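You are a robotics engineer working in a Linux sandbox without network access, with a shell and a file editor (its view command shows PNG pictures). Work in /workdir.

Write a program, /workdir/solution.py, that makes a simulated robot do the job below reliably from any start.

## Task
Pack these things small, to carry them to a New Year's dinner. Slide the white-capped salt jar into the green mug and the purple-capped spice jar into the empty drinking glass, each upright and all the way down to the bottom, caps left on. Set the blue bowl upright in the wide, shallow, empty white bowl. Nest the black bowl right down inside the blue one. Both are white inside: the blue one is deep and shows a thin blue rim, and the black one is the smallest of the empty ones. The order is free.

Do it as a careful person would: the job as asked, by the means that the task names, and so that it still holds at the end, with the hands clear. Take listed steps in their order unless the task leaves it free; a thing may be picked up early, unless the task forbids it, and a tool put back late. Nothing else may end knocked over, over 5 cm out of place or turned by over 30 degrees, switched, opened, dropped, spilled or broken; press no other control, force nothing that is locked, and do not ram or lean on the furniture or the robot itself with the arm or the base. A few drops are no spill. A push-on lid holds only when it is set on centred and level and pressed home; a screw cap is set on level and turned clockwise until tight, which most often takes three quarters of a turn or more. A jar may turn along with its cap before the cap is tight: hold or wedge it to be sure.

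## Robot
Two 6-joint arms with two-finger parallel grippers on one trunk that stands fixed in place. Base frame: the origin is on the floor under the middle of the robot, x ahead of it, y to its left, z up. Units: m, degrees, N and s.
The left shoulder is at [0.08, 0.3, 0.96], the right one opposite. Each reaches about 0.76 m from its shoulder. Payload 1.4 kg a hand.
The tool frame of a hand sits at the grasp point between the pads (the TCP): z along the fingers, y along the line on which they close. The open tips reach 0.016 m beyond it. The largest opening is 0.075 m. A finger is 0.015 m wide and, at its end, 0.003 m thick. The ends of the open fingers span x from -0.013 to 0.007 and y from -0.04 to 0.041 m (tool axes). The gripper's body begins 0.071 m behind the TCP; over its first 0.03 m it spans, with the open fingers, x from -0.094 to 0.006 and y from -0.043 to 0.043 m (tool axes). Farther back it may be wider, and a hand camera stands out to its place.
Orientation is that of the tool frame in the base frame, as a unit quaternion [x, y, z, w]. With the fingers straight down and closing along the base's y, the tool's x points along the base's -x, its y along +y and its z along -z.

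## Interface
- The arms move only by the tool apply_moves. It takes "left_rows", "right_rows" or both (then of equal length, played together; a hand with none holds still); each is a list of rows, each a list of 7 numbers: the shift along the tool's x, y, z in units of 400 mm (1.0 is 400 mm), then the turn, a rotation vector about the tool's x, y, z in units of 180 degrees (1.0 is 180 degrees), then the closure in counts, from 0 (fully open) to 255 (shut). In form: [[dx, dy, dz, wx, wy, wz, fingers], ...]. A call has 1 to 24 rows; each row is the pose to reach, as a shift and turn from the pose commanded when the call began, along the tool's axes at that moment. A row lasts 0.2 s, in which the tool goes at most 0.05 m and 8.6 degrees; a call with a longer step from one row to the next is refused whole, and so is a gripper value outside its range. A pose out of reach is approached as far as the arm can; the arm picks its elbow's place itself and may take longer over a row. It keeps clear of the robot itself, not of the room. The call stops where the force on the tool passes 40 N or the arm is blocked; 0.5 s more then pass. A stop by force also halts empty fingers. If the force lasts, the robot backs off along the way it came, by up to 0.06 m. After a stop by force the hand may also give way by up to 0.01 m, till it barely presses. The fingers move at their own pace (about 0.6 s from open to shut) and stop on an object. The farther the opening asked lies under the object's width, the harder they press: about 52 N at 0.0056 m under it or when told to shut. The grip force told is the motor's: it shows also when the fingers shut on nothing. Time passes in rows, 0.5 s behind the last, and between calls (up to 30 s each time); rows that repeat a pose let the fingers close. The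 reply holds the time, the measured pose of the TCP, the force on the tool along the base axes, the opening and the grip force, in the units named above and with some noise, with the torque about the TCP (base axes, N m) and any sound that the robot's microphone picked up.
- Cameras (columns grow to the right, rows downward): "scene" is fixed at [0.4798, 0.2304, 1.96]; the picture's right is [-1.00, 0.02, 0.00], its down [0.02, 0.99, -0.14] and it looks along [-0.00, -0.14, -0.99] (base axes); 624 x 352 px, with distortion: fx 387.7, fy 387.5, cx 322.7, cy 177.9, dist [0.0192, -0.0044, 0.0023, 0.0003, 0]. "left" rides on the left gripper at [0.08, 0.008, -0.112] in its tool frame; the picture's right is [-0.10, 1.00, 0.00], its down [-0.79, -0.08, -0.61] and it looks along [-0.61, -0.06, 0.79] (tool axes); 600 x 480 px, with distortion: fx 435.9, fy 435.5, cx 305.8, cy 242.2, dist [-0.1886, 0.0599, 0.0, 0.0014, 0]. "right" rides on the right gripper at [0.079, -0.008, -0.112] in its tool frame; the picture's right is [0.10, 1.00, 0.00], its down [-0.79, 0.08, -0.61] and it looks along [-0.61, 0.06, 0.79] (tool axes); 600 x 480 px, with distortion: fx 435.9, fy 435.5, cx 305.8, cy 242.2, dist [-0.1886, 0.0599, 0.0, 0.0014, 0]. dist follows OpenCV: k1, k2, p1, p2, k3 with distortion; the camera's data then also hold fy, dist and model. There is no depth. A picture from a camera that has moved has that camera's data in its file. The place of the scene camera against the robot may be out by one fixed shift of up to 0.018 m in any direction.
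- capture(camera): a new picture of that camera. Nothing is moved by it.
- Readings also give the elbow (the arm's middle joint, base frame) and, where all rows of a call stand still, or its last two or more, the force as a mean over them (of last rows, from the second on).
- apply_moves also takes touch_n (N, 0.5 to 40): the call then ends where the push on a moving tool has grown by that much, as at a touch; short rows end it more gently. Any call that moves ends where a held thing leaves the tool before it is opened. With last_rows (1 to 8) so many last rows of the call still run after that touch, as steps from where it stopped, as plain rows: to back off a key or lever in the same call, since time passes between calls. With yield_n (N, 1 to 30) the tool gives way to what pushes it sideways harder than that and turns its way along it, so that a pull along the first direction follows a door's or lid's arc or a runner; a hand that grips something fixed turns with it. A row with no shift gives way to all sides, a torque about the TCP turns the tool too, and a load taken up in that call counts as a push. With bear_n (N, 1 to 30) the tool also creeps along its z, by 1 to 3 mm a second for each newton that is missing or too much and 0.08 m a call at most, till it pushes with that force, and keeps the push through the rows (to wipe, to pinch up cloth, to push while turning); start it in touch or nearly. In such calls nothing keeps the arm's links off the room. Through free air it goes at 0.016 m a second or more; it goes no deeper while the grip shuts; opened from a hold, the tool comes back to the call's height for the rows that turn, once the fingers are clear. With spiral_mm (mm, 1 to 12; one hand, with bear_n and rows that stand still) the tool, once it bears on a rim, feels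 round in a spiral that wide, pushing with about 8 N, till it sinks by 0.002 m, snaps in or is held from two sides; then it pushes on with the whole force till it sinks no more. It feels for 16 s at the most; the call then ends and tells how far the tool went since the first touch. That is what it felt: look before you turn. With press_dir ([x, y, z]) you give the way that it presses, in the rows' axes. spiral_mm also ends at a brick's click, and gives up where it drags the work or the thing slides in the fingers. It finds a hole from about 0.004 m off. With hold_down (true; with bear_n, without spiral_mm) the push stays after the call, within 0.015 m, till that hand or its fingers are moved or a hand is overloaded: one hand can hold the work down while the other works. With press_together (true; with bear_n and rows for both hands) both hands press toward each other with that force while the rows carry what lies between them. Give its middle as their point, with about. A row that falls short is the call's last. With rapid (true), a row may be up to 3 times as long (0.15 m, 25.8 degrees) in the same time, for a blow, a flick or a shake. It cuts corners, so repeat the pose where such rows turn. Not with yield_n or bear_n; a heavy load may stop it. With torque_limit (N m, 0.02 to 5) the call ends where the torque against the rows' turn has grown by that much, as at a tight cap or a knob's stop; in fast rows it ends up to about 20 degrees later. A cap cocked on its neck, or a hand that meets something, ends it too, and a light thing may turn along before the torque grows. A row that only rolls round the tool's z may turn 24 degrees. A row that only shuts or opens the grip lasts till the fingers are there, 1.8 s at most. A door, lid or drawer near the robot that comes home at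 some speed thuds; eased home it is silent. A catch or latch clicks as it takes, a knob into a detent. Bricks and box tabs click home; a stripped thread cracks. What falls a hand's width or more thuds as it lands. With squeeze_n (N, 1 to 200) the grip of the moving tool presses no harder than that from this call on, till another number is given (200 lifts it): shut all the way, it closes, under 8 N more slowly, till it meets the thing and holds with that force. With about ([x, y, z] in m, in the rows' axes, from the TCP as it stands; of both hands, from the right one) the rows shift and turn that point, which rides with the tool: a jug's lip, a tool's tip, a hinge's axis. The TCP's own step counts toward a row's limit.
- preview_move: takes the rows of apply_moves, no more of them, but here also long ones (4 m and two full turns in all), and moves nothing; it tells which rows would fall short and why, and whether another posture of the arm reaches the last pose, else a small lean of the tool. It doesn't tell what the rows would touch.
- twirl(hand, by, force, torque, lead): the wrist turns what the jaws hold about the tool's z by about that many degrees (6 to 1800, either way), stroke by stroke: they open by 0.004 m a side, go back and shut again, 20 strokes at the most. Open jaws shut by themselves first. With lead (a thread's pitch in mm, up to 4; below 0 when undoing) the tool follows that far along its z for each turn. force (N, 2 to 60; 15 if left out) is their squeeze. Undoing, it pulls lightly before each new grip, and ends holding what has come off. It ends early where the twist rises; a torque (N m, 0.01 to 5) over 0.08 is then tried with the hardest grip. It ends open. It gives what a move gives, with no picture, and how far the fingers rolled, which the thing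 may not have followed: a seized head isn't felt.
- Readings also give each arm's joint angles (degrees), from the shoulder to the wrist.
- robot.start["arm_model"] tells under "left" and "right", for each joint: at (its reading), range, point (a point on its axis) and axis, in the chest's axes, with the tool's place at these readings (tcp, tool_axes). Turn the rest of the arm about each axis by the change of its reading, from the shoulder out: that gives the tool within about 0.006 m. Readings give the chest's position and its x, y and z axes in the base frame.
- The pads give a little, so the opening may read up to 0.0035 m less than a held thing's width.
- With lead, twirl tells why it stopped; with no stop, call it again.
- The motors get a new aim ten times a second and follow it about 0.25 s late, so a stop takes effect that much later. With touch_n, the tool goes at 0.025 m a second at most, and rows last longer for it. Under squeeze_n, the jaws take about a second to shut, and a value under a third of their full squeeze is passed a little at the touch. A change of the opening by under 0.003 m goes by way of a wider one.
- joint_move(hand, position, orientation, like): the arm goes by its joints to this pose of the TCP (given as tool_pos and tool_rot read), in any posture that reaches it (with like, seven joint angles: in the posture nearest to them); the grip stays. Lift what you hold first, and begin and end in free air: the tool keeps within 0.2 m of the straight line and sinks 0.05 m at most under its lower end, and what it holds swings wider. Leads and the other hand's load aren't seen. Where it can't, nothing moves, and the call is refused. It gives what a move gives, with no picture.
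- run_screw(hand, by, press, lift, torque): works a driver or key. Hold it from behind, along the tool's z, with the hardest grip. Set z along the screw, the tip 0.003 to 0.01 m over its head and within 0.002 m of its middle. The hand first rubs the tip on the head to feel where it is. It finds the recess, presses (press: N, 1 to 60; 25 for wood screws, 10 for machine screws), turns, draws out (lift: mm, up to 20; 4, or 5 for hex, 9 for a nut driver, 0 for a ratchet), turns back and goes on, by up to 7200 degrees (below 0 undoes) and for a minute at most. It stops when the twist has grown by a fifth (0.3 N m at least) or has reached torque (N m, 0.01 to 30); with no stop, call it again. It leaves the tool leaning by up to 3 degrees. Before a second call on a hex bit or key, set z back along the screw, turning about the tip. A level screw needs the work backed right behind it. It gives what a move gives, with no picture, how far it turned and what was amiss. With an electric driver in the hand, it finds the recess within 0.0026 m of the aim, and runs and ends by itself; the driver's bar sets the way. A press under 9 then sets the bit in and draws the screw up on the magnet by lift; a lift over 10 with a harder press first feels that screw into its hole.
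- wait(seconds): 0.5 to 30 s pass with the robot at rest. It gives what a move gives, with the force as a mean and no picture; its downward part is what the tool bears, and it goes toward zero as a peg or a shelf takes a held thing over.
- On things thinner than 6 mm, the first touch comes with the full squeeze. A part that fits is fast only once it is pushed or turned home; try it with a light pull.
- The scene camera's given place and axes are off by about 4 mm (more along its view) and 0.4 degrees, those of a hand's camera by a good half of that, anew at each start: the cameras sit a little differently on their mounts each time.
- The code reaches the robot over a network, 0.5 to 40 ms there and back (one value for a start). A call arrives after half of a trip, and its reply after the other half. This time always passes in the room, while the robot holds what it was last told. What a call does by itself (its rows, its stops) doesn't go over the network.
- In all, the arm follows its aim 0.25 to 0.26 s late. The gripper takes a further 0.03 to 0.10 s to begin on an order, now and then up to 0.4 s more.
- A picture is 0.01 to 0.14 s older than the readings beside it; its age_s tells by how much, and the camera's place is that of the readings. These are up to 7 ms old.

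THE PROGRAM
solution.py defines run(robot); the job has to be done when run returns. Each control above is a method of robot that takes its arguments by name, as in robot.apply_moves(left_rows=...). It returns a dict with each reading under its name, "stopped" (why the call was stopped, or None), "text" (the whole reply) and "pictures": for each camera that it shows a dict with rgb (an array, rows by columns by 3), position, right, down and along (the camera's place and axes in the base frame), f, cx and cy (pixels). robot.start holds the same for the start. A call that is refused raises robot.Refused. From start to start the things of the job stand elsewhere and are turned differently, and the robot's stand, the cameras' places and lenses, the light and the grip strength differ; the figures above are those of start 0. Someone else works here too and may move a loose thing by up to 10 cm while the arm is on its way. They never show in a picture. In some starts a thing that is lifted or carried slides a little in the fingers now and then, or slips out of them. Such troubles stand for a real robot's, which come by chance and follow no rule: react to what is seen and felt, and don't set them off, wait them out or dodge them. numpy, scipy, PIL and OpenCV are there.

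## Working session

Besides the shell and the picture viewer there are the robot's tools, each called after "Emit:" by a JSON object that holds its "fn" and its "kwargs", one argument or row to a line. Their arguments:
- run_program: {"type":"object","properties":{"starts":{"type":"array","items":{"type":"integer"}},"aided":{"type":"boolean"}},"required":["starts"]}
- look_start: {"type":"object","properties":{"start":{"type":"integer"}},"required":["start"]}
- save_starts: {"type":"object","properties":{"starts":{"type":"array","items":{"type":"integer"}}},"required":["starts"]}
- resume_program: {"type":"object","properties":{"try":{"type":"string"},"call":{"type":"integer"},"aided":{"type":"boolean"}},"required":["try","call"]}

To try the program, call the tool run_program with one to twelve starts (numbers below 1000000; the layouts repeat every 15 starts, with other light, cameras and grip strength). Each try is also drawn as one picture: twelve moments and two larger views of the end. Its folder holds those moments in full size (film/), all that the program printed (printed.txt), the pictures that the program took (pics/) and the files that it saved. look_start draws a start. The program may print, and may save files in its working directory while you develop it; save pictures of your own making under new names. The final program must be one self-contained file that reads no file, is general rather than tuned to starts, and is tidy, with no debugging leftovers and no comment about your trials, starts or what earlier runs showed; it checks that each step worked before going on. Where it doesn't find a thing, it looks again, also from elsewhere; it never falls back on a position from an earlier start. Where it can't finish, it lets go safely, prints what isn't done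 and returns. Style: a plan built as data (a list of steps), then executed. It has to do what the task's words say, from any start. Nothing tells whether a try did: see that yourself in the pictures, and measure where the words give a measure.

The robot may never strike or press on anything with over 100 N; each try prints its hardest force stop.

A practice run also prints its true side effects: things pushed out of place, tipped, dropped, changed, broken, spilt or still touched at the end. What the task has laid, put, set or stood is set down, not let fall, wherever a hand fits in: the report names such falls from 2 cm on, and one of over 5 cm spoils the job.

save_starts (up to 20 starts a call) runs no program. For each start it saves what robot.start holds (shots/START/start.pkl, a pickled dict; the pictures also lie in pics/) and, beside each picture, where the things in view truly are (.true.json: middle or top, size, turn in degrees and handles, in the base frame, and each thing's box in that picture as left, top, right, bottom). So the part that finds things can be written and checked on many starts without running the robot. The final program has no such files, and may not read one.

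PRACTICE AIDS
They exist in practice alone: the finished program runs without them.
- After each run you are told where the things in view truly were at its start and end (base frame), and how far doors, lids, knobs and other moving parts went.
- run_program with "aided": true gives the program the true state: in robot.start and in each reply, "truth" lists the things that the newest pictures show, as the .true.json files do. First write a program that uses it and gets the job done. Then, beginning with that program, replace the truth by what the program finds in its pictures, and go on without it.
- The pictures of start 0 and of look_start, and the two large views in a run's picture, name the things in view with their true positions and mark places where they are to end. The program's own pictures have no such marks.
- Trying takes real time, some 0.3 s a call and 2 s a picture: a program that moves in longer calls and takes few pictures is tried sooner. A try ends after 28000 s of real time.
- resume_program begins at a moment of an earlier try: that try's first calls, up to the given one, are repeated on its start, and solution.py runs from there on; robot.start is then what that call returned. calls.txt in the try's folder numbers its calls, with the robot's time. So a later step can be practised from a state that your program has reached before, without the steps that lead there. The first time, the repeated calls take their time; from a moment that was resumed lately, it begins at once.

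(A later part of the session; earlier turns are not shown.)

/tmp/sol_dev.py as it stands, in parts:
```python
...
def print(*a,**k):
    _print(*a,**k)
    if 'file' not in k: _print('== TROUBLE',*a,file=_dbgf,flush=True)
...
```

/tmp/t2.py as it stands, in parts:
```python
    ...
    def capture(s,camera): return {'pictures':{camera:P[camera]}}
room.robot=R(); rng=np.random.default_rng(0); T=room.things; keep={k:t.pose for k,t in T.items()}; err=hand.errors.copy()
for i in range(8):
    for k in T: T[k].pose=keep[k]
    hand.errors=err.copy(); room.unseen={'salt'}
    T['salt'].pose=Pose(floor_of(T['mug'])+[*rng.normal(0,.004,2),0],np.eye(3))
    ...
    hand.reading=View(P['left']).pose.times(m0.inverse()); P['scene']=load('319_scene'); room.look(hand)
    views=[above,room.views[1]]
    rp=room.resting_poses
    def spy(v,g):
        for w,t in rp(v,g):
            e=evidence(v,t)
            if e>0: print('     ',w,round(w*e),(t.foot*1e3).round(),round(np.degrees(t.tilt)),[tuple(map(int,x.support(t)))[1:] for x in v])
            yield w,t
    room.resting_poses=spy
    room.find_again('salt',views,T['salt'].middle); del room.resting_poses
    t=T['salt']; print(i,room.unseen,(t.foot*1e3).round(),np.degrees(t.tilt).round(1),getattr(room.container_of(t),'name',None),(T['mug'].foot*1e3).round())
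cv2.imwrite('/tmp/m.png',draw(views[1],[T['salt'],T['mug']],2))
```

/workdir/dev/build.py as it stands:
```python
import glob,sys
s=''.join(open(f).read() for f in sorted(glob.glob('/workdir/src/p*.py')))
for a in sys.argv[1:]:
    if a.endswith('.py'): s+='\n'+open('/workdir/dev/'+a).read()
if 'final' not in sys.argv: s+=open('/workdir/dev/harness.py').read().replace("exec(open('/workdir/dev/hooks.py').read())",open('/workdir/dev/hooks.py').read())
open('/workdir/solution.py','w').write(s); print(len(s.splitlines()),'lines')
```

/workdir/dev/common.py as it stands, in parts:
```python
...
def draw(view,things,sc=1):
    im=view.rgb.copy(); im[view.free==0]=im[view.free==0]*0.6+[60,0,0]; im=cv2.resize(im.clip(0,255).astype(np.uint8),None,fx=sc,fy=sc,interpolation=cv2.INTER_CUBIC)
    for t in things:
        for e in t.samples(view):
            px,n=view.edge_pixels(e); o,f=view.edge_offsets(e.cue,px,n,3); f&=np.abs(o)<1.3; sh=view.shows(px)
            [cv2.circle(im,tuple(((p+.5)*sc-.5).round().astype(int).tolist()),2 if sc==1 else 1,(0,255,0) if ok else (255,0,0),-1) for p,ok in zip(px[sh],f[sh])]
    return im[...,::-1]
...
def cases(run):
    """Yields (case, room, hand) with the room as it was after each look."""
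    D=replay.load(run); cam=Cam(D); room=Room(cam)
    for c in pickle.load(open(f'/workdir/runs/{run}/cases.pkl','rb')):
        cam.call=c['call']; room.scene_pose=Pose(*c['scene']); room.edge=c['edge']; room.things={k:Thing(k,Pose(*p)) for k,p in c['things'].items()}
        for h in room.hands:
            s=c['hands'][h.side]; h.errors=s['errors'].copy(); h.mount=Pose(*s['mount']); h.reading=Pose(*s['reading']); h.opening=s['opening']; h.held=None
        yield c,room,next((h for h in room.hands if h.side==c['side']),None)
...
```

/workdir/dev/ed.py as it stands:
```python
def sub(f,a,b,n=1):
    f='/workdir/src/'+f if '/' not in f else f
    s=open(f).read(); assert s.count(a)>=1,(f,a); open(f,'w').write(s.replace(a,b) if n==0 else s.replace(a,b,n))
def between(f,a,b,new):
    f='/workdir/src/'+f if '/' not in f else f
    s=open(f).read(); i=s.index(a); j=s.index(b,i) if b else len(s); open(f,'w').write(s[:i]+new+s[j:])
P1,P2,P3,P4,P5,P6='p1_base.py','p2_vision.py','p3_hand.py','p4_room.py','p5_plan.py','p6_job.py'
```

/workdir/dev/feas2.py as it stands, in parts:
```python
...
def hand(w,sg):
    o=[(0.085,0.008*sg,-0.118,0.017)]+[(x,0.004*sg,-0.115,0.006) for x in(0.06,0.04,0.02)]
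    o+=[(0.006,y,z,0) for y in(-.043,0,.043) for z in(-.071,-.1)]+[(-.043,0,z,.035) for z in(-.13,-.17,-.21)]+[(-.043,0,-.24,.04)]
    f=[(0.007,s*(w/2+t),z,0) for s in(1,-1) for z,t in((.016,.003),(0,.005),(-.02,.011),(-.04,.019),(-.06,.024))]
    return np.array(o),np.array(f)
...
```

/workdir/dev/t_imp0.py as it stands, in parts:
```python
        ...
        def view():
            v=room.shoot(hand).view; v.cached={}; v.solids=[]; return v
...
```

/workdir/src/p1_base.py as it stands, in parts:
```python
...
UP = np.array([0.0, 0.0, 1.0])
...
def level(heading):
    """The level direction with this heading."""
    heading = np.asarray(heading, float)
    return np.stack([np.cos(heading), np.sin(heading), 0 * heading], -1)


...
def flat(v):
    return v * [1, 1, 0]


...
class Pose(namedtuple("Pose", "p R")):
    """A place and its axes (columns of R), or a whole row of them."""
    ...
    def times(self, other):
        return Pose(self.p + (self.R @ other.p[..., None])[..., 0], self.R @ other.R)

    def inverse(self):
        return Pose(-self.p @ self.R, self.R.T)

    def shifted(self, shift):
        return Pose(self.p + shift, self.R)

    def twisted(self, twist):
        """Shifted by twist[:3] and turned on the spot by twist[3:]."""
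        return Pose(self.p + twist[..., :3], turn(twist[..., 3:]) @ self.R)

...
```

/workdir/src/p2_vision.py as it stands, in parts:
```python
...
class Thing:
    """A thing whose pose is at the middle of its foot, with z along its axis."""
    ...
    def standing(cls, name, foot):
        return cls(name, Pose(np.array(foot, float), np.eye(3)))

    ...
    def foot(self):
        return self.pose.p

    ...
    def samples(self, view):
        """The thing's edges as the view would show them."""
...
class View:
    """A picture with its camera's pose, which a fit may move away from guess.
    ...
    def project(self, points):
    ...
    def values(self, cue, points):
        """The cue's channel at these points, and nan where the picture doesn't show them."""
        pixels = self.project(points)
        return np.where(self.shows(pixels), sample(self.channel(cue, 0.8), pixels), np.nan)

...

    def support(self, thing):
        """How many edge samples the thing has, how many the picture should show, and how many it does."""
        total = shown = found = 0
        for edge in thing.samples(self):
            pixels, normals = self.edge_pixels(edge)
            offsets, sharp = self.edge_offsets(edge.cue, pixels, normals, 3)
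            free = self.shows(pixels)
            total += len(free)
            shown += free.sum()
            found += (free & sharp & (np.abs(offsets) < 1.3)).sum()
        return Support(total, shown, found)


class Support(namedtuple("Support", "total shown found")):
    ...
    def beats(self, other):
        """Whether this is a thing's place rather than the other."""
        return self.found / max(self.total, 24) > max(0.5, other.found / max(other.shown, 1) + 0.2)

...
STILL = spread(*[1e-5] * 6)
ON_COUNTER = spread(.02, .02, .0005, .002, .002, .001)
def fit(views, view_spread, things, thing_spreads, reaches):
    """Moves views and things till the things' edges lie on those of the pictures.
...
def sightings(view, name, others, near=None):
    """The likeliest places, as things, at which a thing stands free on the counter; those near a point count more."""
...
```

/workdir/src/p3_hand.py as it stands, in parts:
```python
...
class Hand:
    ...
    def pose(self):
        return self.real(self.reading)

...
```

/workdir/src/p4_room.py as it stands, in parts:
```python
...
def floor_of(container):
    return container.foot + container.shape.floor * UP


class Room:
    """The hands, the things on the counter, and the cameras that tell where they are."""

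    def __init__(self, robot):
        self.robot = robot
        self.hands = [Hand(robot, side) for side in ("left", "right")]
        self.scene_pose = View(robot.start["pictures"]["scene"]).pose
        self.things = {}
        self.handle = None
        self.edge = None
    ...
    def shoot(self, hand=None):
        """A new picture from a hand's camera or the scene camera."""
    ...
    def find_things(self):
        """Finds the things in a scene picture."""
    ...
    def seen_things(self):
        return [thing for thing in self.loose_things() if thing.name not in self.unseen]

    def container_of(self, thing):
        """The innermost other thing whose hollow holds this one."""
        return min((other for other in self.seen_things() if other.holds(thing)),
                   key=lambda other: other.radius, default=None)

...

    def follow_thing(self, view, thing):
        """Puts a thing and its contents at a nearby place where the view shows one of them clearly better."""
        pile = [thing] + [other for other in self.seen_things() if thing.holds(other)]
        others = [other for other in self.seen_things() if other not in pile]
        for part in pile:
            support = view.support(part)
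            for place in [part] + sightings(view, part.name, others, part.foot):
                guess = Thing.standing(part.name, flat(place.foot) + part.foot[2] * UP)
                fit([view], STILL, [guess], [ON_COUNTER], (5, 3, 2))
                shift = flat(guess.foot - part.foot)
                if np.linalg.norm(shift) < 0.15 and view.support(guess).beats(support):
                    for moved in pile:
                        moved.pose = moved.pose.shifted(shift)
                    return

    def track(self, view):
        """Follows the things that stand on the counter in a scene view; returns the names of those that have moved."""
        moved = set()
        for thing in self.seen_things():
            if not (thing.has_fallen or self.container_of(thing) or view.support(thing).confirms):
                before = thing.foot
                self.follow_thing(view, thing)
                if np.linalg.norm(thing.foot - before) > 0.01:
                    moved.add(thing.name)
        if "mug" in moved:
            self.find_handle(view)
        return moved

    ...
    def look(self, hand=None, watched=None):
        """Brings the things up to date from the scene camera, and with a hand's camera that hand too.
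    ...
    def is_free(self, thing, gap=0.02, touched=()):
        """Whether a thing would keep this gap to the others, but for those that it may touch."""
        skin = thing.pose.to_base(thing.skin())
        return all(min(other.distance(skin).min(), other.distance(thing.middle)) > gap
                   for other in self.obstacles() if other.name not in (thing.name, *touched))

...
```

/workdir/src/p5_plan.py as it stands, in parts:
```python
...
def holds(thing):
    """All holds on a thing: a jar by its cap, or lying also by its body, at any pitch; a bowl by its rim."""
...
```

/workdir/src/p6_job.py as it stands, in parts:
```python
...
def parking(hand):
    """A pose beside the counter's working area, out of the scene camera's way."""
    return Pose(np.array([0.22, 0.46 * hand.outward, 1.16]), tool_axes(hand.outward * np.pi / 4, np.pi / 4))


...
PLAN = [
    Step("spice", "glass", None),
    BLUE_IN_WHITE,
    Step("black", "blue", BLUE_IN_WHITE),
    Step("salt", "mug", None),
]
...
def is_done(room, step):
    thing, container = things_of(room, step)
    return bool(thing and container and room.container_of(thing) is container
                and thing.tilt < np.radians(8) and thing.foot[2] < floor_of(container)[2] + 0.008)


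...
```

```bash
cd /workdir && python3 - <<'EOF'
s=open('/tmp/t2.py').read()
s=s.replace("range(8)","range(60)").replace("    hand.errors=err.copy(); room.unseen={'salt'}","""    hand.errors=err+rng.normal(0,1,15)*np.r_[[.003]*6,[.001]*3,[.0005]*3,[.002]*3]; room.unseen={'salt'}
    room.scene_pose=sp.twisted(rng.normal(0,1,6)*[.001,.001,.001,.0005,.0005,.0005]); T['mug'].pose=T['mug'].pose.twisted(rng.normal(0,1,6)*[.001,.001,.001,.008,.008,0])""").replace("err=hand.errors.copy()","err=hand.errors.copy(); sp=room.scene_pose")
s=s.replace("if e>0: print('     ',","if e>0: L.append((").replace("for x in v])\n","for x in v]))\n").replace("    views=[above","    L=[]; views=[above")
s=s.replace("t=T['salt']; print(i,","t=T['salt']\n    if room.unseen or not is_done(room,PLAN[3]) or i<2: print(L,i,")
open('/tmp/t3.py','w').write(s)
EOF
time python3 /tmp/t3.py 2>&1 | cut -c1-400
```

```text
['position', 'right', 'down', 'along', 'f', 'cx', 'cy', 'fy', 'dist', 'model', 'age_s', 'rgb']
[(1.3, 77, array([747., 106., 921.]), 0, [(29, 29), (49, 49)]), (1.3, 77, array([747., 106., 921.]), 0, [(29, 29), (49, 49)]), (1.3, 77, array([747., 106., 921.]), 0, [(29, 29), (49, 49)])] 0 set() [747. 106. 921.] 0.0 mug [743. 106. 914.]
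[(1.3, 77, array([748., 107., 921.]), 0, [(29, 29), (49, 49)]), (1.3, 77, array([748., 107., 921.]), 0, [(29, 29), (49, 49)]), (1.3, 77, array([748., 107., 921.]), 0, [(29, 29), (49, 49)])] 1 set() [748. 107. 921.] 0.0 mug [744. 107. 914.]
[] 2 {'salt'} [748. 109. 921.] 0.0 mug [744. 107. 912.]
[] 37 {'salt'} [747. 110. 920.] 0.0 mug [743. 108. 913.]
[(1.0, 38, array([744., 107., 933.]), 1, [(30, 30), (50, 27)]), (1.0, 37, array([746., 106., 932.]), 2, [(32, 32), (51, 25)])] 42 set() [744. 107. 933.] 0.6 mug [741. 106. 912.]
[(1.0, 59, array([748., 106., 930.]), 1, [(31, 31), (49, 47)]), (1.0, 59, array([749., 106., 929.]), 2, [(31, 31), (49, 47)]), (1.0, 59, array([748., 106., 929.]), 1, [(31, 31), (49, 47)])] 56 set() [748. 106. 930.] 1.3 mug [745. 108. 914.]
real	4m42.003s
user	5m22.839s
sys	0m20.201s
```

```bash
cd /workdir && python3 dev/build.py final && cp solution.py dev/final_v6.py && cp -r src dev/src_bak10 && awk 'length>120' solution.py; grep -nEi "debug|truth|open\(|dbg|start [0-9]|trial" solution.py; python3 -c "import ast;ast.parse(open('solution.py').read())"; md5sum solution.py; diff dev/final_v5.py solution.py
```

```text
2149 lines
d825501d2969192ce1e4f2c97fa46efb  solution.py
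2105c2105
<     """Works at a step till it is done, or no way is left."""
---
>     """Works at a step till it is done; where no way is left, its thing is to be looked at afresh."""
2122a2123
>             room.unseen.add(thing.name)
```

Emit:
{"fn": "run_program", "kwargs": {
  "starts": [222,223,224,225,226,227,228]
}}

```text
start 222: the program ran to its end; ended at 472 s after 347 calls; force stops 0; side effects: none; picture: runs/050_start222/film.png
truly, at the start (base frame, m): coarse salt jar middle [0.665, -0.29, 0.954], turned -90.0 degrees; mug middle [0.734, -0.062, 0.961], turned -144.0 degrees; garlic powder jar middle [0.688, 0.072, 0.957], turned 67.0 degrees; tumbler middle [0.632, 0.199, 0.96], turned 101.0 degrees; noodle bowl middle [0.499, -0.318, 0.956], turned 12.0 degrees; pasta bowl middle [0.505, -0.065, 0.936], turned 8.0 degrees; cereal bowl middle [0.478, 0.209, 0.948], turned -88.0 degrees; top drawer middle [0.628, -0.349, 0.784], slid to 0.0 (shut 0.0, open 0.475); coarse salt cap middle [0.665, -0.29, 0.989], turned -90.0 degrees; second drawer middle [0.628, -0.349, 0.639], slid to 0.0 (shut 0.0, open 0.475); pan cupboard door middle [0.429, 0.141, 0.513], turned to 0.0 degrees (shut 0.0, open 108.0); black pepper jar middle [0.725, -0.365, 0.957], turned -70.0 degrees; black pepper cap middle [0.725, -0.365, 0.995], turned -70.0 degrees; oven mode dial middle [0.367, -0.73, 0.812], turned to 0.0 degrees (shut 0.0, open 270.0)
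truly, at the end (base frame, m): coarse salt jar middle [0.755, -0.049, 0.961], turned -48.0 degrees; mug middle [0.735, -0.063, 0.961], turned -142.0 degrees; garlic powder jar middle [0.635, 0.202, 0.969], turned 25.0 degrees; tumbler middle [0.632, 0.199, 0.96], turned 101.0 degrees; noodle bowl middle [0.505, -0.066, 0.963], turned 43.0 degrees; pasta bowl middle [0.505, -0.065, 0.936], turned 8.0 degrees; cereal bowl middle [0.505, -0.067, 0.972], turned -138.0 degrees
truly, parts that move: top drawer slides from 0 (shut) to 475 (open) mm: 0 at the start, 0 to 0 on the way, 0 at the end; second drawer slides from 0 (shut) to 475 (open) mm: 0 at the start, 0 to 0 on the way, 0 at the end; pan cupboard door turns from 0 (shut) to 108 (open) degrees: 0 at the start, 0 to 0 on the way, 0 at the end; oven mode dial turns from 0 (shut) to 270 (open) degrees: 0 at the start, 0 to 0 on the way, 0 at the end; rear left burner knob turns from 0 (shut) to 150 (open) degrees: 0 at the start, 0 to 0 on the way, 0 at the end; pepper mill crank turns from 0 (shut) to 360 (open) degrees: 0 at the start, 0 to 0 on the way, 0 at the end; kitchen scale tare button slides from 0 (shut) to 2 (open) mm: -0 at the start, -0 to -0 on the way, -0 at the end; front left burner knob turns from 0 (shut) to 150 (open) degrees: 0 at the start, 0 to 0 on the way, 0 at the end
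the fingers haven't taken the black bowl well

start 223: the program ran to its end; ended at 412 s after 300 calls; force stops 0; side effects: none; picture: runs/050_start223/film.png
truly, at the start (base frame, m): coarse salt jar middle [0.665, -0.19, 0.954], turned -90.0 degrees; mug middle [0.746, -0.08, 0.961], turned 79.0 degrees; garlic powder jar middle [0.704, 0.123, 0.957], turned 81.0 degrees; tumbler middle [0.647, 0.286, 0.96], turned 163.0 degrees; noodle bowl middle [0.487, -0.228, 0.956], turned 82.0 degrees; pasta bowl middle [0.53, 0.06, 0.936], turned -90.0 degrees; cereal bowl middle [0.491, 0.342, 0.948], turned 105.0 degrees; oven mode dial middle [0.367, -0.63, 0.812], turned to 0.0 degrees (shut 0.0, open 270.0); top drawer middle [0.628, -0.249, 0.784], slid to 0.0 (shut 0.0, open 0.475); coarse salt cap middle [0.665, -0.19, 0.989], turned -90.0 degrees; pan cupboard door middle [0.429, 0.241, 0.513], turned to 0.0 degrees (shut 0.0, open 108.0); second drawer middle [0.628, -0.249, 0.639], slid to 0.0 (shut 0.0, open 0.475); black pepper jar middle [0.725, -0.265, 0.957], turned -70.0 degrees; teaspoon middle [0.545, -0.641, 0.921], turned -90.0 degrees; black pepper cap middle [0.725, -0.265, 0.995], turned -70.0 degrees
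truly, at the end (base frame, m): coarse salt jar middle [0.751, -0.093, 0.961], turned -88.0 degrees; mug middle [0.749, -0.077, 0.961], turned 81.0 degrees; garlic powder jar middle [0.644, 0.283, 0.969], turned 147.0 degrees; tumbler middle [0.647, 0.286, 0.96], turned 163.0 degrees; noodle bowl middle [0.53, 0.056, 0.963], turned 111.0 degrees; pasta bowl middle [0.53, 0.06, 0.936], turned -90.0 degrees; cereal bowl middle [0.531, 0.055, 0.973], turned 102.0 degrees; oven mode dial middle [0.367, -0.63, 0.812], turned to 0.0 degrees (shut 0.0, open 270.0); teaspoon middle [0.545, -0.641, 0.921], turned -90.0 degrees
truly, parts that move: oven mode dial turns from 0 (shut) to 270 (open) degrees: 0 at the start, 0 to 0 on the way, 0 at the end; top drawer slides from 0 (shut) to 475 (open) mm: 0 at the start, 0 to 0 on the way, 0 at the end; pan cupboard door turns from 0 (shut) to 108 (open) degrees: 0 at the start, 0 to 0 on the way, 0 at the end; second drawer slides from 0 (shut) to 475 (open) mm: 0 at the start, 0 to 0 on the way, 0 at the end; rear left burner knob turns from 0 (shut) to 150 (open) degrees: 0 at the start, 0 to 0 on the way, 0 at the end; pepper mill crank turns from 0 (shut) to 360 (open) degrees: 0 at the start, 0 to 0 on the way, 0 at the end; kitchen scale tare button slides from 0 (shut) to 2 (open) mm: -0 at the start, -0 to -0 on the way, -0 at the end; front left burner knob turns from 0 (shut) to 150 (open) degrees: 0 at the start, 0 to 0 on the way, 0 at the end
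left arm: the black bowl has slipped out

start 224: the program ran to its end; ended at 498 s after 345 calls; force stops 0; side effects: none; picture: runs/050_start224/film.png
truly, at the start (base frame, m): coarse salt jar middle [0.715, -0.24, 0.954], turned -90.0 degrees; mug middle [0.779, -0.088, 0.961], turned 159.0 degrees; garlic powder jar middle [0.758, 0.042, 0.957], turned 146.0 degrees; tumbler middle [0.685, 0.19, 0.96], turned -153.0 degrees; noodle bowl middle [0.541, -0.241, 0.956], turned 76.0 degrees; pasta bowl middle [0.58, 0.01, 0.936], turned -90.0 degrees; cereal bowl middle [0.536, 0.362, 0.948], turned -73.0 degrees; top drawer middle [0.678, -0.299, 0.784], slid to 0.0 (shut 0.0, open 0.475); oven mode dial middle [0.417, -0.68, 0.812], turned to 0.0 degrees (shut 0.0, open 270.0); pan cupboard door middle [0.479, 0.191, 0.513], turned to 0.0 degrees (shut 0.0, open 108.0); coarse salt cap middle [0.715, -0.24, 0.989], turned -90.0 degrees; second drawer middle [0.678, -0.299, 0.639], slid to 0.0 (shut 0.0, open 0.475)
truly, at the end (base frame, m): coarse salt jar middle [0.803, -0.093, 0.961], turned -78.0 degrees; mug middle [0.781, -0.088, 0.961], turned 158.0 degrees; garlic powder jar middle [0.684, 0.194, 0.969], turned 171.0 degrees; tumbler middle [0.685, 0.191, 0.96], turned -154.0 degrees; noodle bowl middle [0.551, 0.02, 0.963], turned 104.0 degrees; pasta bowl middle [0.546, 0.021, 0.936], turned -90.0 degrees; cereal bowl middle [0.552, 0.02, 0.972], turned -119.0 degrees
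truly, parts that move: top drawer slides from 0 (shut) to 475 (open) mm: 0 at the start, 0 to 0 on the way, 0 at the end; oven mode dial turns from 0 (shut) to 270 (open) degrees: 0 at the start, 0 to 0 on the way, 0 at the end; pan cupboard door turns from 0 (shut) to 108 (open) degrees: 0 at the start, 0 to 0 on the way, 0 at the end; second drawer slides from 0 (shut) to 475 (open) mm: 0 at the start, 0 to 0 on the way, 0 at the end; pepper mill crank turns from 0 (shut) to 360 (open) degrees: 0 at the start, 0 to 0 on the way, 0 at the end; rear left burner knob turns from 0 (shut) to 150 (open) degrees: 0 at the start, 0 to 0 on the way, 0 at the end; kitchen scale tare button slides from 0 (shut) to 2 (open) mm: -0 at the start, -0 to -0 on the way, -0 at the end; front left burner knob turns from 0 (shut) to 150 (open) degrees: 0 at the start, 0 to 0 on the way, 0 at the end

start 225: the program ran to its end; ended at 478 s after 335 calls; force stops 0; side effects: none; picture: runs/050_start225/film.png
truly, at the start (base frame, m): coarse salt jar middle [0.665, -0.14, 0.954], turned -90.0 degrees; mug middle [0.7, 0.095, 0.961], turned -161.0 degrees; garlic powder jar middle [0.665, 0.231, 0.957], turned -162.0 degrees; tumbler middle [0.645, 0.337, 0.96], turned -78.0 degrees; noodle bowl middle [0.505, -0.168, 0.956], turned -72.0 degrees; pasta bowl middle [0.489, 0.086, 0.936], turned -180.0 degrees; cereal bowl middle [0.487, 0.357, 0.948], turned -95.0 degrees; top drawer middle [0.628, -0.199, 0.784], slid to 0.0 (shut 0.0, open 0.475); garlic powder cap middle [0.665, 0.231, 0.995], turned -162.0 degrees; pan cupboard door middle [0.429, 0.291, 0.513], turned to 0.0 degrees (shut 0.0, open 108.0); coarse salt cap middle [0.665, -0.14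, 0.989], turned -90.0 degrees; second drawer middle [0.628, -0.199, 0.639], slid to 0.0 (shut 0.0, open 0.475); black pepper jar middle [0.725, -0.215, 0.957], turned -70.0 degrees; black pepper cap middle [0.725, -0.215, 0.995], turned -70.0 degrees
truly, at the end (base frame, m): mug middle [0.704, 0.097, 0.961], turned -165.0 degrees; garlic powder jar middle [0.644, 0.336, 0.969], turned -145.0 degrees; tumbler middle [0.645, 0.337, 0.96], turned -78.0 degrees; noodle bowl middle [0.49, 0.087, 0.963], turned -43.0 degrees; pasta bowl middle [0.489, 0.086, 0.936], turned -180.0 degrees; cereal bowl middle [0.491, 0.086, 0.973], turned -133.0 degrees; teaspoon middle [0.545, -0.591, 0.921], turned -90.0 degrees; rice glass middle [0.54, -0.7, 0.96], turned -90.0 degrees
truly, parts that move: top drawer slides from 0 (shut) to 475 (open) mm: 0 at the start, 0 to 0 on the way, 0 at the end; pan cupboard door turns from 0 (shut) to 108 (open) degrees: 0 at the start, 0 to 0 on the way, 0 at the end; second drawer slides from 0 (shut) to 475 (open) mm: 0 at the start, 0 to 0 on the way, 0 at the end; oven mode dial turns from 0 (shut) to 270 (open) degrees: 0 at the start, 0 to 0 on the way, 0 at the end; pepper mill crank turns from 0 (shut) to 360 (open) degrees: 0 at the start, 0 to 0 on the way, 0 at the end; rear left burner knob turns from 0 (shut) to 150 (open) degrees: 0 at the start, 0 to 0 on the way, 0 at the end; kitchen scale tare button slides from 0 (shut) to 2 (open) mm: -0 at the start, -0 to -0 on the way, -0 at the end; front left burner knob turns from 0 (shut) to 150 (open) degrees: 0 at the start, 0 to 0 on the way, 0 at the end
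the white bowl has moved

start 226: the program ran to its end; ended at 443 s after 308 calls; force stops 0; side effects: none; picture: runs/050_start226/film.png
truly, at the start (base frame, m): coarse salt jar middle [0.665, -0.09, 0.954], turned -90.0 degrees; mug middle [0.733, 0.039, 0.961], turned 47.0 degrees; garlic powder jar middle [0.703, 0.242, 0.957], turned 118.0 degrees; tumbler middle [0.659, 0.507, 0.96], turned -89.0 degrees; noodle bowl middle [0.495, -0.076, 0.956], turned -84.0 degrees; pasta bowl middle [0.507, 0.168, 0.936], turned 85.0 degrees; cereal bowl middle [0.5, 0.472, 0.948], turned -140.0 degrees; oven mode dial middle [0.367, -0.53, 0.812], turned to 0.0 degrees (shut 0.0, open 270.0); top drawer middle [0.628, -0.149, 0.784], slid to 0.0 (shut 0.0, open 0.475); pan cupboard door middle [0.429, 0.341, 0.513], turned to 0.0 degrees (shut 0.0, open 108.0); garlic powder cap middle [0.703, 0.242, 0.995], turned 118.0 degrees; coarse salt cap middle [0.665, -0.09, 0.989], turned -90.0 degrees; second drawer middle [0.628, -0.149, 0.639], slid to 0.0 (shut 0.0, open 0.475); black pepper jar middle [0.725, -0.165, 0.957], turned -70.0 degrees
truly, at the end (base frame, m): coarse salt jar middle [0.725, 0.029, 0.961], turned -80.0 degrees; mug middle [0.735, 0.041, 0.961], turned 50.0 degrees; garlic powder jar middle [0.657, 0.511, 0.969], turned -146.0 degrees; tumbler middle [0.657, 0.506, 0.96], turned -92.0 degrees; noodle bowl middle [0.503, 0.172, 0.963], turned -58.0 degrees; pasta bowl middle [0.507, 0.168, 0.936], turned 85.0 degrees; cereal bowl middle [0.503, 0.172, 0.971], turned -178.0 degrees; oven mode dial middle [0.367, -0.53, 0.812], turned to 0.0 degrees (shut 0.0, open 270.0); teaspoon middle [0.545, -0.541, 0.921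], turned -90.0 degrees; rice glass middle [0.54, -0.65, 0.96], turned -90.0 degrees
truly, parts that move: oven mode dial turns from 0 (shut) to 270 (open) degrees: 0 at the start, 0 to 0 on the way, 0 at the end; top drawer slides from 0 (shut) to 475 (open) mm: 0 at the start, 0 to 0 on the way, 0 at the end; pan cupboard door turns from 0 (shut) to 108 (open) degrees: 0 at the start, 0 to 0 on the way, 0 at the end; second drawer slides from 0 (shut) to 475 (open) mm: 0 at the start, 0 to 0 on the way, 0 at the end; rear left burner knob turns from 0 (shut) to 150 (open) degrees: 0 at the start, 0 to 0 on the way, 0 at the end; pepper mill crank turns from 0 (shut) to 360 (open) degrees: 0 at the start, 0 to 0 on the way, 0 at the end; kitchen scale tare button slides from 0 (shut) to 2 (open) mm: -0 at the start, -0 to -0 on the way, -0 at the end; front left burner knob turns from 0 (shut) to 150 (open) degrees: 0 at the start, 0 to 0 on the way, 0 at the end

start 227: the program ran to its end; ended at 402 s after 288 calls; force stops 0; side effects: none; picture: runs/050_start227/film.png
truly, at the start (base frame, m): coarse salt jar middle [0.665, -0.29, 0.954], turned -90.0 degrees; mug middle [0.714, -0.156, 0.961], turned -159.0 degrees; garlic powder jar middle [0.704, 0.131, 0.957], turned -4.0 degrees; tumbler middle [0.635, 0.268, 0.96], turned -2.0 degrees; noodle bowl middle [0.52, -0.37, 0.956], turned 89.0 degrees; pasta bowl middle [0.497, -0.101, 0.936], turned -84.0 degrees; cereal bowl middle [0.469, 0.215, 0.948], turned 168.0 degrees; top drawer middle [0.628, -0.349, 0.784], slid to 0.0 (shut 0.0, open 0.475); coarse salt cap middle [0.665, -0.29, 0.989], turned -90.0 degrees; second drawer middle [0.628, -0.349, 0.639], slid to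 0.0 (shut 0.0, open 0.475); pan cupboard door middle [0.429, 0.141, 0.513], turned to 0.0 degrees (shut 0.0, open 108.0); black pepper jar middle [0.725, -0.365, 0.957], turned -70.0 degrees; oven mode dial middle [0.367, -0.73, 0.812], turned to 0.0 degrees (shut 0.0, open 270.0); black pepper cap middle [0.725, -0.365, 0.995], turned -70.0 degrees; garlic powder cap middle [0.704, 0.131, 0.995], turned -4.0 degrees
truly, at the end (base frame, m): coarse salt jar middle [0.738, -0.146, 0.961], turned -59.0 degrees; mug middle [0.719, -0.155, 0.961], turned -159.0 degrees; garlic powder jar middle [0.632, 0.269, 0.969], turned -30.0 degrees; tumbler middle [0.635, 0.268, 0.96], turned -2.0 degrees; noodle bowl middle [0.498, -0.104, 0.963], turned 128.0 degrees; pasta bowl middle [0.497, -0.101, 0.936], turned -84.0 degrees; cereal bowl middle [0.499, -0.104, 0.973], turned 137.0 degrees
truly, parts that move: top drawer slides from 0 (shut) to 475 (open) mm: 0 at the start, 0 to 0 on the way, 0 at the end; second drawer slides from 0 (shut) to 475 (open) mm: 0 at the start, 0 to 0 on the way, 0 at the end; pan cupboard door turns from 0 (shut) to 108 (open) degrees: 0 at the start, 0 to 0 on the way, 0 at the end; oven mode dial turns from 0 (shut) to 270 (open) degrees: 0 at the start, 0 to 0 on the way, 0 at the end; pepper mill crank turns from 0 (shut) to 360 (open) degrees: 0 at the start, 0 to 0 on the way, 0 at the end; rear left burner knob turns from 0 (shut) to 150 (open) degrees: 0 at the start, 0 to 0 on the way, 0 at the end; kitchen scale tare button slides from 0 (shut) to 2 (open) mm: -0 at the start, -0 to -0 on the way, -0 at the end; front left burner knob turns from 0 (shut) to 150 (open) degrees: 0 at the start, 0 to 0 on the way, 0 at the end
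the blue bowl isn't at its place

start 228: the program ran to its end; ended at 436 s after 312 calls; force stops 0; side effects: none; picture: runs/050_start228/film.png
truly, at the start (base frame, m): coarse salt jar middle [0.665, -0.19, 0.954], turned -90.0 degrees; mug middle [0.73, -0.005, 0.961], turned -76.0 degrees; garlic powder jar middle [0.679, 0.193, 0.957], turned -59.0 degrees; tumbler middle [0.641, 0.331, 0.96], turned -35.0 degrees; noodle bowl middle [0.473, -0.288, 0.956], turned 177.0 degrees; pasta bowl middle [0.506, 0.062, 0.936], turned 99.0 degrees; cereal bowl middle [0.493, 0.305, 0.948], turned -178.0 degrees; oven mode dial middle [0.367, -0.63, 0.812], turned to 0.0 degrees (shut 0.0, open 270.0); top drawer middle [0.628, -0.249, 0.784], slid to 0.0 (shut 0.0, open 0.475); teaspoon middle [0.545, -0.641, 0.921], turned -90.0 degrees; pan cupboard door middle [0.429, 0.241, 0.513], turned to 0.0 degrees (shut 0.0, open 108.0); garlic powder cap middle [0.679, 0.193, 0.995], turned -59.0 degrees; coarse salt cap middle [0.665, -0.19, 0.989], turned -90.0 degrees; second drawer middle [0.628, -0.249, 0.639], slid to 0.0 (shut 0.0, open 0.475); rear left burner knob middle [0.719, -0.493, 0.925], turned to 0.0 degrees (shut 0.0, open 150.0); black pepper jar middle [0.725, -0.265, 0.957], turned -70.0 degrees
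truly, at the end (base frame, m): coarse salt jar middle [0.732, 0.018, 0.961], turned -67.0 degrees; mug middle [0.731, -0.004, 0.961], turned -79.0 degrees; garlic powder jar middle [0.644, 0.33, 0.969], turned -97.0 degrees; tumbler middle [0.641, 0.331, 0.96], turned -35.0 degrees; noodle bowl middle [0.509, 0.06, 0.963], turned -143.0 degrees; pasta bowl middle [0.506, 0.062, 0.936], turned 99.0 degrees; cereal bowl middle [0.51, 0.06, 0.972], turned 158.0 degrees; oven mode dial middle [0.367, -0.63, 0.812], turned to 0.0 degrees (shut 0.0, open 270.0)
truly, parts that move: oven mode dial turns from 0 (shut) to 270 (open) degrees: 0 at the start, 0 to 0 on the way, 0 at the end; top drawer slides from 0 (shut) to 475 (open) mm: 0 at the start, 0 to 0 on the way, 0 at the end; pan cupboard door turns from 0 (shut) to 108 (open) degrees: 0 at the start, 0 to 0 on the way, 0 at the end; second drawer slides from 0 (shut) to 475 (open) mm: 0 at the start, 0 to 0 on the way, 0 at the end; rear left burner knob turns from 0 (shut) to 150 (open) degrees: 0 at the start, 0 to 0 on the way, 0 at the end; pepper mill crank turns from 0 (shut) to 360 (open) degrees: 0 at the start, 0 to 0 on the way, 0 at the end; kitchen scale tare button slides from 0 (shut) to 2 (open) mm: -0 at the start, -0 to -0 on the way, -0 at the end; front left burner knob turns from 0 (shut) to 150 (open) degrees: 0 at the start, 0 to 0 on the way, 0 at the end
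```

View /workdir/runs/050_start225/film.png

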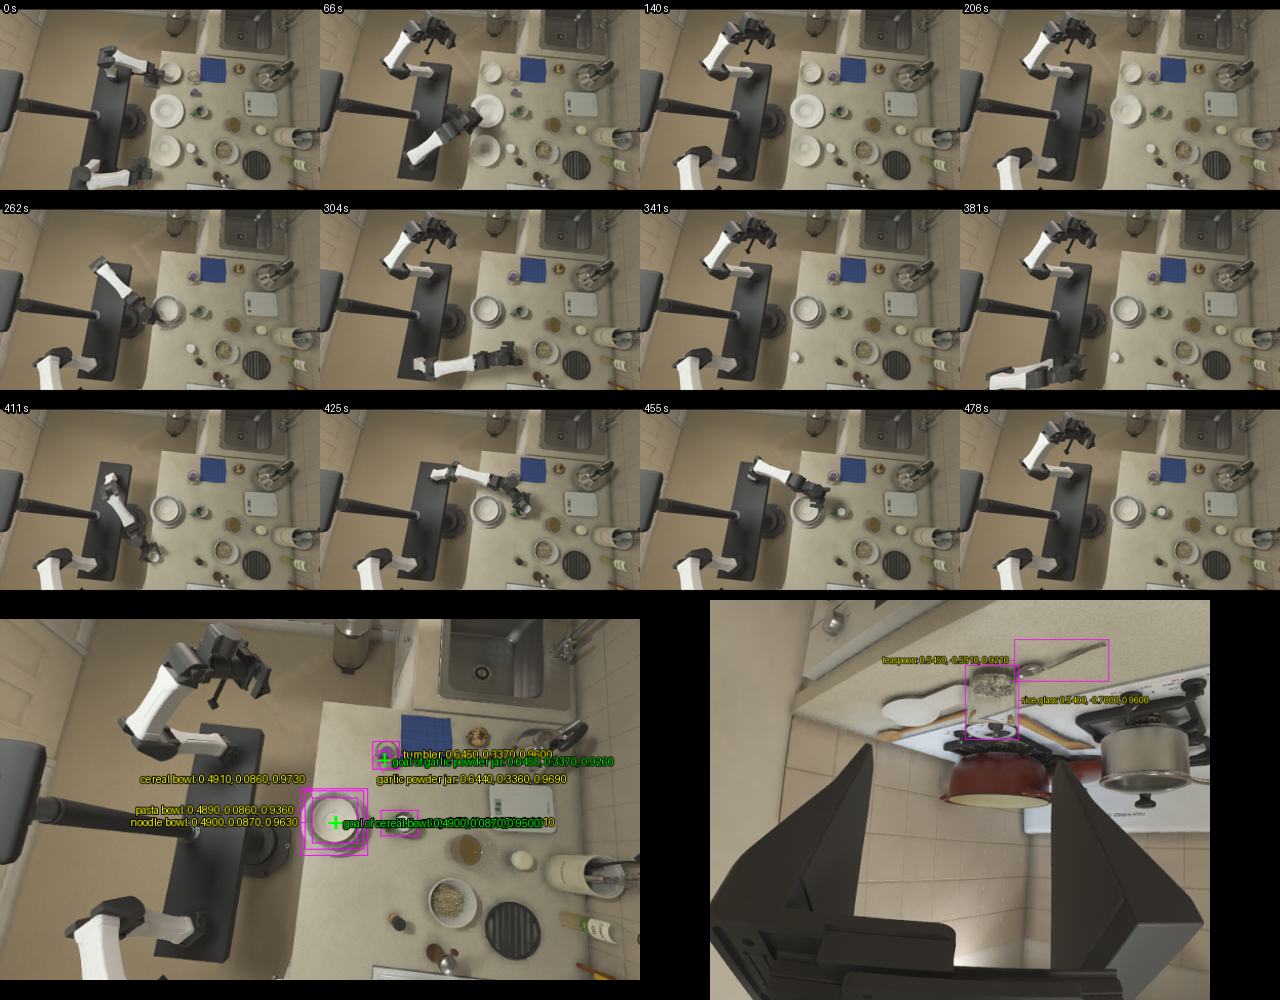

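```bash
cd /workdir; ls runs/050_start225/pics/*.png | sort -V | xargs -n1 basename | sed 's/.png//' | tr '\n' ' '
```

```text
000_left 000_right 000_scene 009_scene 013_left 017_left 021_left 024_left 028_left 032_left 039_right 043_right 047_right 050_right 054_right 058_right 063_scene 066_scene 067_left 070_scene 071_left 075_scene 076_left 078_scene 079_left 083_scene 084_left 086_scene 087_left 089_scene 090_left 108_scene 109_scene 112_scene 113_left 119_scene 120_right 122_scene 123_right 127_scene 128_right 130_scene 131_right 139_scene 140_right 144_scene 145_right 149_scene 150_right 165_scene 166_scene 169_scene 170_left 176_scene 177_left 179_scene 180_left 184_scene 185_left 187_scene 188_left 192_scene 193_left 198_scene 199_left 203_scene 204_left 219_scene 220_scene 223_scene 224_left 230_scene 231_right 234_scene 235_right 239_scene 240_right 242_scene 243_right 247_scene 248_right 250_scene 251_right 253_scene 254_right 267_scene 268_scene 271_scene 272_right 278_scene 279_left 283_scene 284_left 291_scene 292_scene 295_scene 296_right 302_scene 303_left 307_scene 308_left 312_scene 313_left 316_scene 317_left 321_scene 322_left 324_scene 325_left 328_scene 329_left 345_scene 346_scene 349_scene 350_left 354_scene 357_scene 358_left 
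```

Emit:
{"fn": "save_starts", "kwargs": {
  "starts": [225]
}}

```text
shots/225: start.pkl, pics/000_scene.true.json, pics/000_right.true.json, pics/000_left.true.json
```

```bash
cd /workdir && cat > /tmp/t4.py <<'EOF'
exec(open('/workdir/dev/common.py').read())
S=pickle.load(open('/workdir/shots/225/start.pkl','rb'))
def load(n):
    p=json.load(open(f'/workdir/runs/050_start225/pics/{n}.json')); p['rgb']=cv2.imread(f'/workdir/runs/050_start225/pics/{n}.png')[...,::-1]; return p
P={}
class R:
    start=S
    def capture(s,camera): return {'pictures':{camera:P[camera]}}
room=Room(R()); L=room.hands[0]
for h in room.hands: h.reading=parking(h)
P['scene']=load('009_scene'); room.find_things(); T=room.things
for a,b in [('blue','white'),('black','blue'),('spice','glass')]: T[a].pose=Pose(floor_of(T[b]),np.eye(3))
P['scene']=load('268_scene'); room.look(); room.look(); room.unseen={'salt'}
keep={k:t.pose for k,t in T.items()}; print({k:(t.foot*1e3).round() for k,t in T.items()})
ims=[]
for a,b in [('278_scene','279_left'),('283_scene','284_left'),('302_scene','303_left'),('307_scene','308_left'),('312_scene','313_left'),('316_scene','317_left'),('321_scene','322_left'),('324_scene','325_left'),('328_scene','329_left'),('349_scene','350_left')]:
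    for k in T: T[k].pose=keep[k]
    L.reading=View(load(b)).pose.times(L.mount.inverse()); P['scene']=load(a); v=room.shoot().view
    s0={k:tuple(map(int,v.support(T[k]))) for k in('white','blue','black')}
    m=room.track(v); print(a,m,s0,((T['white'].foot-keep['white'].p)*1e3).round(),{k:tuple(map(int,v.support(T[k]))) for k in('white','blue','black')} if m else '')
    if m or a=='283_scene':
        c=((v.project(keep['white'].p)+.5)*4).astype(int); ims.append(cv2.getRectSubPix(np.ascontiguousarray(draw(v,T.values(),4)),(600,600),tuple(map(float,c))))
cv2.imwrite('/tmp/m.png',np.hstack(ims[:3]))
EOF
python3 /tmp/t4.py
```

```text
{'white': array([475.,  94., 914.]), 'blue': array([478.,  93., 923.]), 'black': array([477.,  93., 941.]), 'salt': array([ 653., -135.,  914.]), 'spice': array([634., 345., 926.]), 'mug': array([707., 108., 914.]), 'glass': array([636., 346., 914.]), 'pepper': array([ 714., -211.,  914.])}
278_scene set() {'white': (81, 81, 53), 'blue': (69, 69, 23), 'black': (54, 54, 54)} [0. 0. 0.] 
283_scene set() {'white': (81, 81, 52), 'blue': (69, 69, 23), 'black': (54, 54, 54)} [0. 0. 0.] 
302_scene set() {'white': (81, 81, 56), 'blue': (69, 69, 23), 'black': (54, 54, 54)} [0. 0. 0.] 
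307_scene set() {'white': (81, 81, 52), 'blue': (69, 69, 23), 'black': (54, 54, 54)} [0. 0. 0.] 
312_scene set() {'white': (81, 81, 51), 'blue': (69, 69, 23), 'black': (54, 54, 54)} [0. 0. 0.] 
316_scene set() {'white': (81, 81, 55), 'blue': (69, 69, 23), 'black': (54, 54, 54)} [0. 0. 0.] 
321_scene set() {'white': (81, 81, 48), 'blue': (69, 69, 23), 'black': (54, 54, 54)} [0. 0. 0.] 
324_scene set() {'white': (81, 37, 31), 'blue': (69, 30, 9), 'black': (54, 23, 23)} [0. 0. 0.] 
328_scene set() {'white': (81, 67, 45), 'blue': (69, 69, 23), 'black': (54, 54, 54)} [0. 0. 0.] 
349_scene set() {'white': (81, 50, 40), 'blue': (69, 41, 15), 'black': (54, 33, 33)} [0. 0. 0.] 
```

View /tmp/m.png

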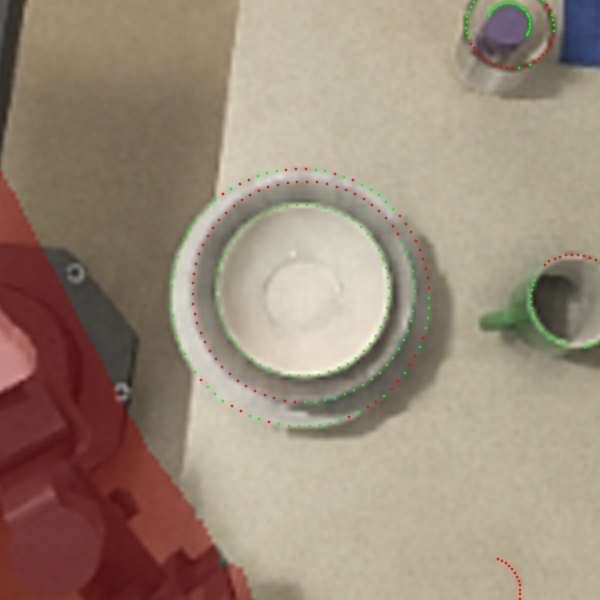

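```bash
cd /workdir && sed -i "s/m=room.track(v); print/room.follow_thing(v,T['white']); m=np.linalg.norm(T['white'].foot-keep['white'].p)>.01; print/" /tmp/t4.py && python3 /tmp/t4.py | cut -c1-220
```

```text
{'white': array([475.,  94., 914.]), 'blue': array([478.,  93., 923.]), 'black': array([477.,  93., 941.]), 'salt': array([ 653., -135.,  914.]), 'spice': array([634., 345., 926.]), 'mug': array([707., 108., 914.]), 'gla
278_scene True {'white': (81, 81, 53), 'blue': (69, 69, 23), 'black': (54, 54, 54)} [-18. -11.   0.] {'white': (81, 66, 11), 'blue': (69, 69, 38), 'black': (54, 54, 11)}
283_scene True {'white': (81, 81, 52), 'blue': (69, 69, 23), 'black': (54, 54, 54)} [-18. -10.   0.] {'white': (81, 81, 11), 'blue': (69, 69, 37), 'black': (54, 54, 9)}
302_scene True {'white': (81, 81, 56), 'blue': (69, 69, 23), 'black': (54, 54, 54)} [-19.  -9.   0.] {'white': (81, 64, 11), 'blue': (69, 69, 39), 'black': (54, 54, 9)}
307_scene True {'white': (81, 81, 52), 'blue': (69, 69, 23), 'black': (54, 54, 54)} [-20.  -8.   0.] {'white': (81, 81, 11), 'blue': (69, 69, 39), 'black': (54, 54, 7)}
312_scene True {'white': (81, 81, 51), 'blue': (69, 69, 23), 'black': (54, 54, 54)} [-18. -11.   0.] {'white': (81, 81, 11), 'blue': (69, 69, 38), 'black': (54, 54, 10)}
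316_scene True {'white': (81, 81, 55), 'blue': (69, 69, 23), 'black': (54, 54, 54)} [-18. -11.   0.] {'white': (81, 81, 15), 'blue': (69, 69, 37), 'black': (54, 54, 12)}
321_scene True {'white': (81, 81, 48), 'blue': (69, 69, 23), 'black': (54, 54, 54)} [-18. -11.   0.] {'white': (81, 81, 13), 'blue': (69, 69, 37), 'black': (54, 54, 8)}
324_scene False {'white': (81, 37, 31), 'blue': (69, 30, 9), 'black': (54, 23, 23)} [0. 0. 0.] 
328_scene True {'white': (81, 67, 45), 'blue': (69, 69, 23), 'black': (54, 54, 54)} [-18. -10.   0.] {'white': (81, 81, 22), 'blue': (69, 69, 38), 'black': (54, 54, 11)}
349_scene False {'white': (81, 50, 40), 'blue': (69, 41, 15), 'black': (54, 33, 33)} [0. 0. 0.] 
```

```bash
cd /workdir && python3 - <<'EOF'
exec(open('dev/ed.py').read())
between(P4,"    def follow_thing(self, view, thing):","    def track(self, view):",'''    def follow_thing(self, view, thing):
        """Puts a thing and its contents at a nearby place on the counter where the view shows them clearly better."""
        pile = [thing] + [other for other in self.seen_things() if thing.holds(other)]
        others = [other for other in self.seen_things() if other not in pile]
        support = view.support(*pile)
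        for part in pile:
            for place in [part] + sightings(view, part.name, others, part.foot):
                guess = Thing.standing(part.name, flat(place.foot) + part.foot[2] * UP)
                fit([view], STILL, [guess], [ON_COUNTER], (5, 3, 2))
                shift = flat(guess.foot - part.foot)
                shift_all(pile, shift)
                if np.linalg.norm(shift) < 0.15 and view.support(*pile).beats(support):
                    return
                shift_all(pile, -shift)

''')
sub(P4,'''class Room:
''','''def shift_all(things, shift):
    for thing in things:
        thing.pose = thing.pose.shifted(shift)


class Room:
''')
sub(P2,'''    def support(self, thing):
        """How many edge samples the thing has, how many the picture should show, and how many it does."""
        total = shown = found = 0
        for edge in thing.samples(self):
''','''    def support(self, *things):
        """How many edge samples the things have, how many the picture should show, and how many it does."""
        total = shown = found = 0
        for edge in (edge for thing in things for edge in thing.samples(self)):
''')
EOF
python3 /tmp/t4.py | cut -c1-160 | tail -10; python3 /tmp/t1.py | sed -n '/--- pile/,$p' | head -7
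cat > dev/t_pile.py <<'EOF'
exec(open('/workdir/dev/common.py').read())
# forced follow on recorded scene views: false moves, and recovery from a pretended move
rng=np.random.default_rng(0); from collections import Counter; N=Counter()
for run in sys.argv[1:]:
    for i,(c,room,hand) in enumerate(cases(run)):
        if i%3: continue
        for h in room.hands:
            s=c['hands'][h.side]
            if s['held']: h.held=room.things[s['held']]; h.grip=Pose(*s['grip'])
        room.unseen=set(c['unseen']); v=room.shoot().view
        for t in room.seen_things():
            pile=[t]+[o for o in room.seen_things() if t.holds(o)]
            if len(pile)<2 or room.container_of(t) or t.has_fallen: continue
            key='+'.join(p.name for p in pile); f=t.foot; poses=[p.pose for p in pile]; s=v.support(*pile)
            room.follow_thing(v,t); d=np.linalg.norm(t.foot-f); N[key,'still',bool(d<.006)]+=1
            if d>=.006: print(run,c['call'],key,'FALSE',round(d*1e3))
            for p,q in zip(pile,poses): p.pose=q
            if s.shown>.9*s.total:
                shift_all(pile,rng.uniform(.03,.1)*level(rng.uniform(0,7)))
                if room.is_free(t,0,[p.name for p in pile]+['handle']):
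                    room.follow_thing(v,t); d=np.linalg.norm(t.foot-f); N[key,'found',bool(d<.008)]+=1
                for p,q in zip(pile,poses): p.pose=q
for k in sorted(N): print(k,N[k])
EOF
ls runs/*/cases.pkl | cut -d/ -f2 | tr '\n' ' '
```

```text
278_scene False {'white': (81, 81, 53), 'blue': (69, 69, 23), 'black': (54, 54, 54)} [0. 0. 0.] 
283_scene False {'white': (81, 81, 52), 'blue': (69, 69, 23), 'black': (54, 54, 54)} [0. 0. 0.] 
302_scene False {'white': (81, 81, 56), 'blue': (69, 69, 23), 'black': (54, 54, 54)} [0. 0. 0.] 
307_scene False {'white': (81, 81, 52), 'blue': (69, 69, 23), 'black': (54, 54, 54)} [0. 0. 0.] 
312_scene False {'white': (81, 81, 51), 'blue': (69, 69, 23), 'black': (54, 54, 54)} [0. 0. 0.] 
316_scene False {'white': (81, 81, 55), 'blue': (69, 69, 23), 'black': (54, 54, 54)} [0. 0. 0.] 
321_scene False {'white': (81, 81, 48), 'blue': (69, 69, 23), 'black': (54, 54, 54)} [0. 0. 0.] 
324_scene False {'white': (81, 37, 31), 'blue': (69, 30, 9), 'black': (54, 23, 23)} [0. 0. 0.] 
328_scene False {'white': (81, 67, 45), 'blue': (69, 69, 23), 'black': (54, 54, 54)} [0. 0. 0.] 
349_scene False {'white': (81, 50, 40), 'blue': (69, 41, 15), 'black': (54, 33, 33)} [0. 0. 0.] 
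--- pile
(0, 0) {'white'} set() [array([529.,  96., 915.]), array([528.,  96., 924.]), array([527.,  95., 942.])] 0.65
(0.03, 0) {'white'} set() [array([529.,  96., 915.]), array([528.,  96., 924.]), array([527.,  95., 942.])] 0.63
(0, 0.1) {'white'} set() [array([529.,  96., 915.]), array([528.,  96., 924.]), array([527.,  95., 942.])] 0.63
(0.05, 0.05) {'white'} set() [array([529.,  96., 915.]), array([528.,  96., 924.]), array([527.,  95., 942.])] 0.58
(0.0, 0.035) set() set() [array([531.,  94., 915.]), array([528.,  95., 924.]), array([529.,  95., 942.])] 0.24
(0.08, 0.04) {'white'} set() [array([529.,  96., 915.]), array([528.,  96., 924.]), array([527.,  95., 942.])] 0.59
008_start1 008_start2 008_start4 010_start1 010_start2 010_start4 011_start15 011_start18 011_start20 011_start21 011_start22 011_start23 011_start24 011_start25 012_start15 012_start16 012_start17 012_start18 012_start19 012_start21 016_start14 016_start15 016_start2 016_start25 017_start14 017_start29 018_start16 018_start17 018_start44 019_start30 019_start33 019_start35 019_start36 019_start37 019_start38 019_start39 019_start40 019_start41 020_start45 020_start46 020_start47 020_start52 021_start102 021_start103 021_start104 021_start105 021_start106 021_start107 021_start108 021_start109 021_start110 021_start111 022_start112 022_start113 022_start114 022_start115 022_start116 022_start117 022_start118 022_start119 022_start134 022_start149 024_start155 030_start155 031_start155 032_start155 032_start156 032_start16 032_start46 033_start110 033_start155 033_start35 034_start170 034_start171 034_start172 034_start176 034_start185 034_start186 035_start176 035_start48 035_start59 037_start190 039_start198 039_start200 039_start201 040_start198 041_start198 042_start200 043_start15 043_start18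 043_start19 043_start21 043_start22 045_start206 045_start208 045_start210 046_start208 047_start208 049_start215 
```

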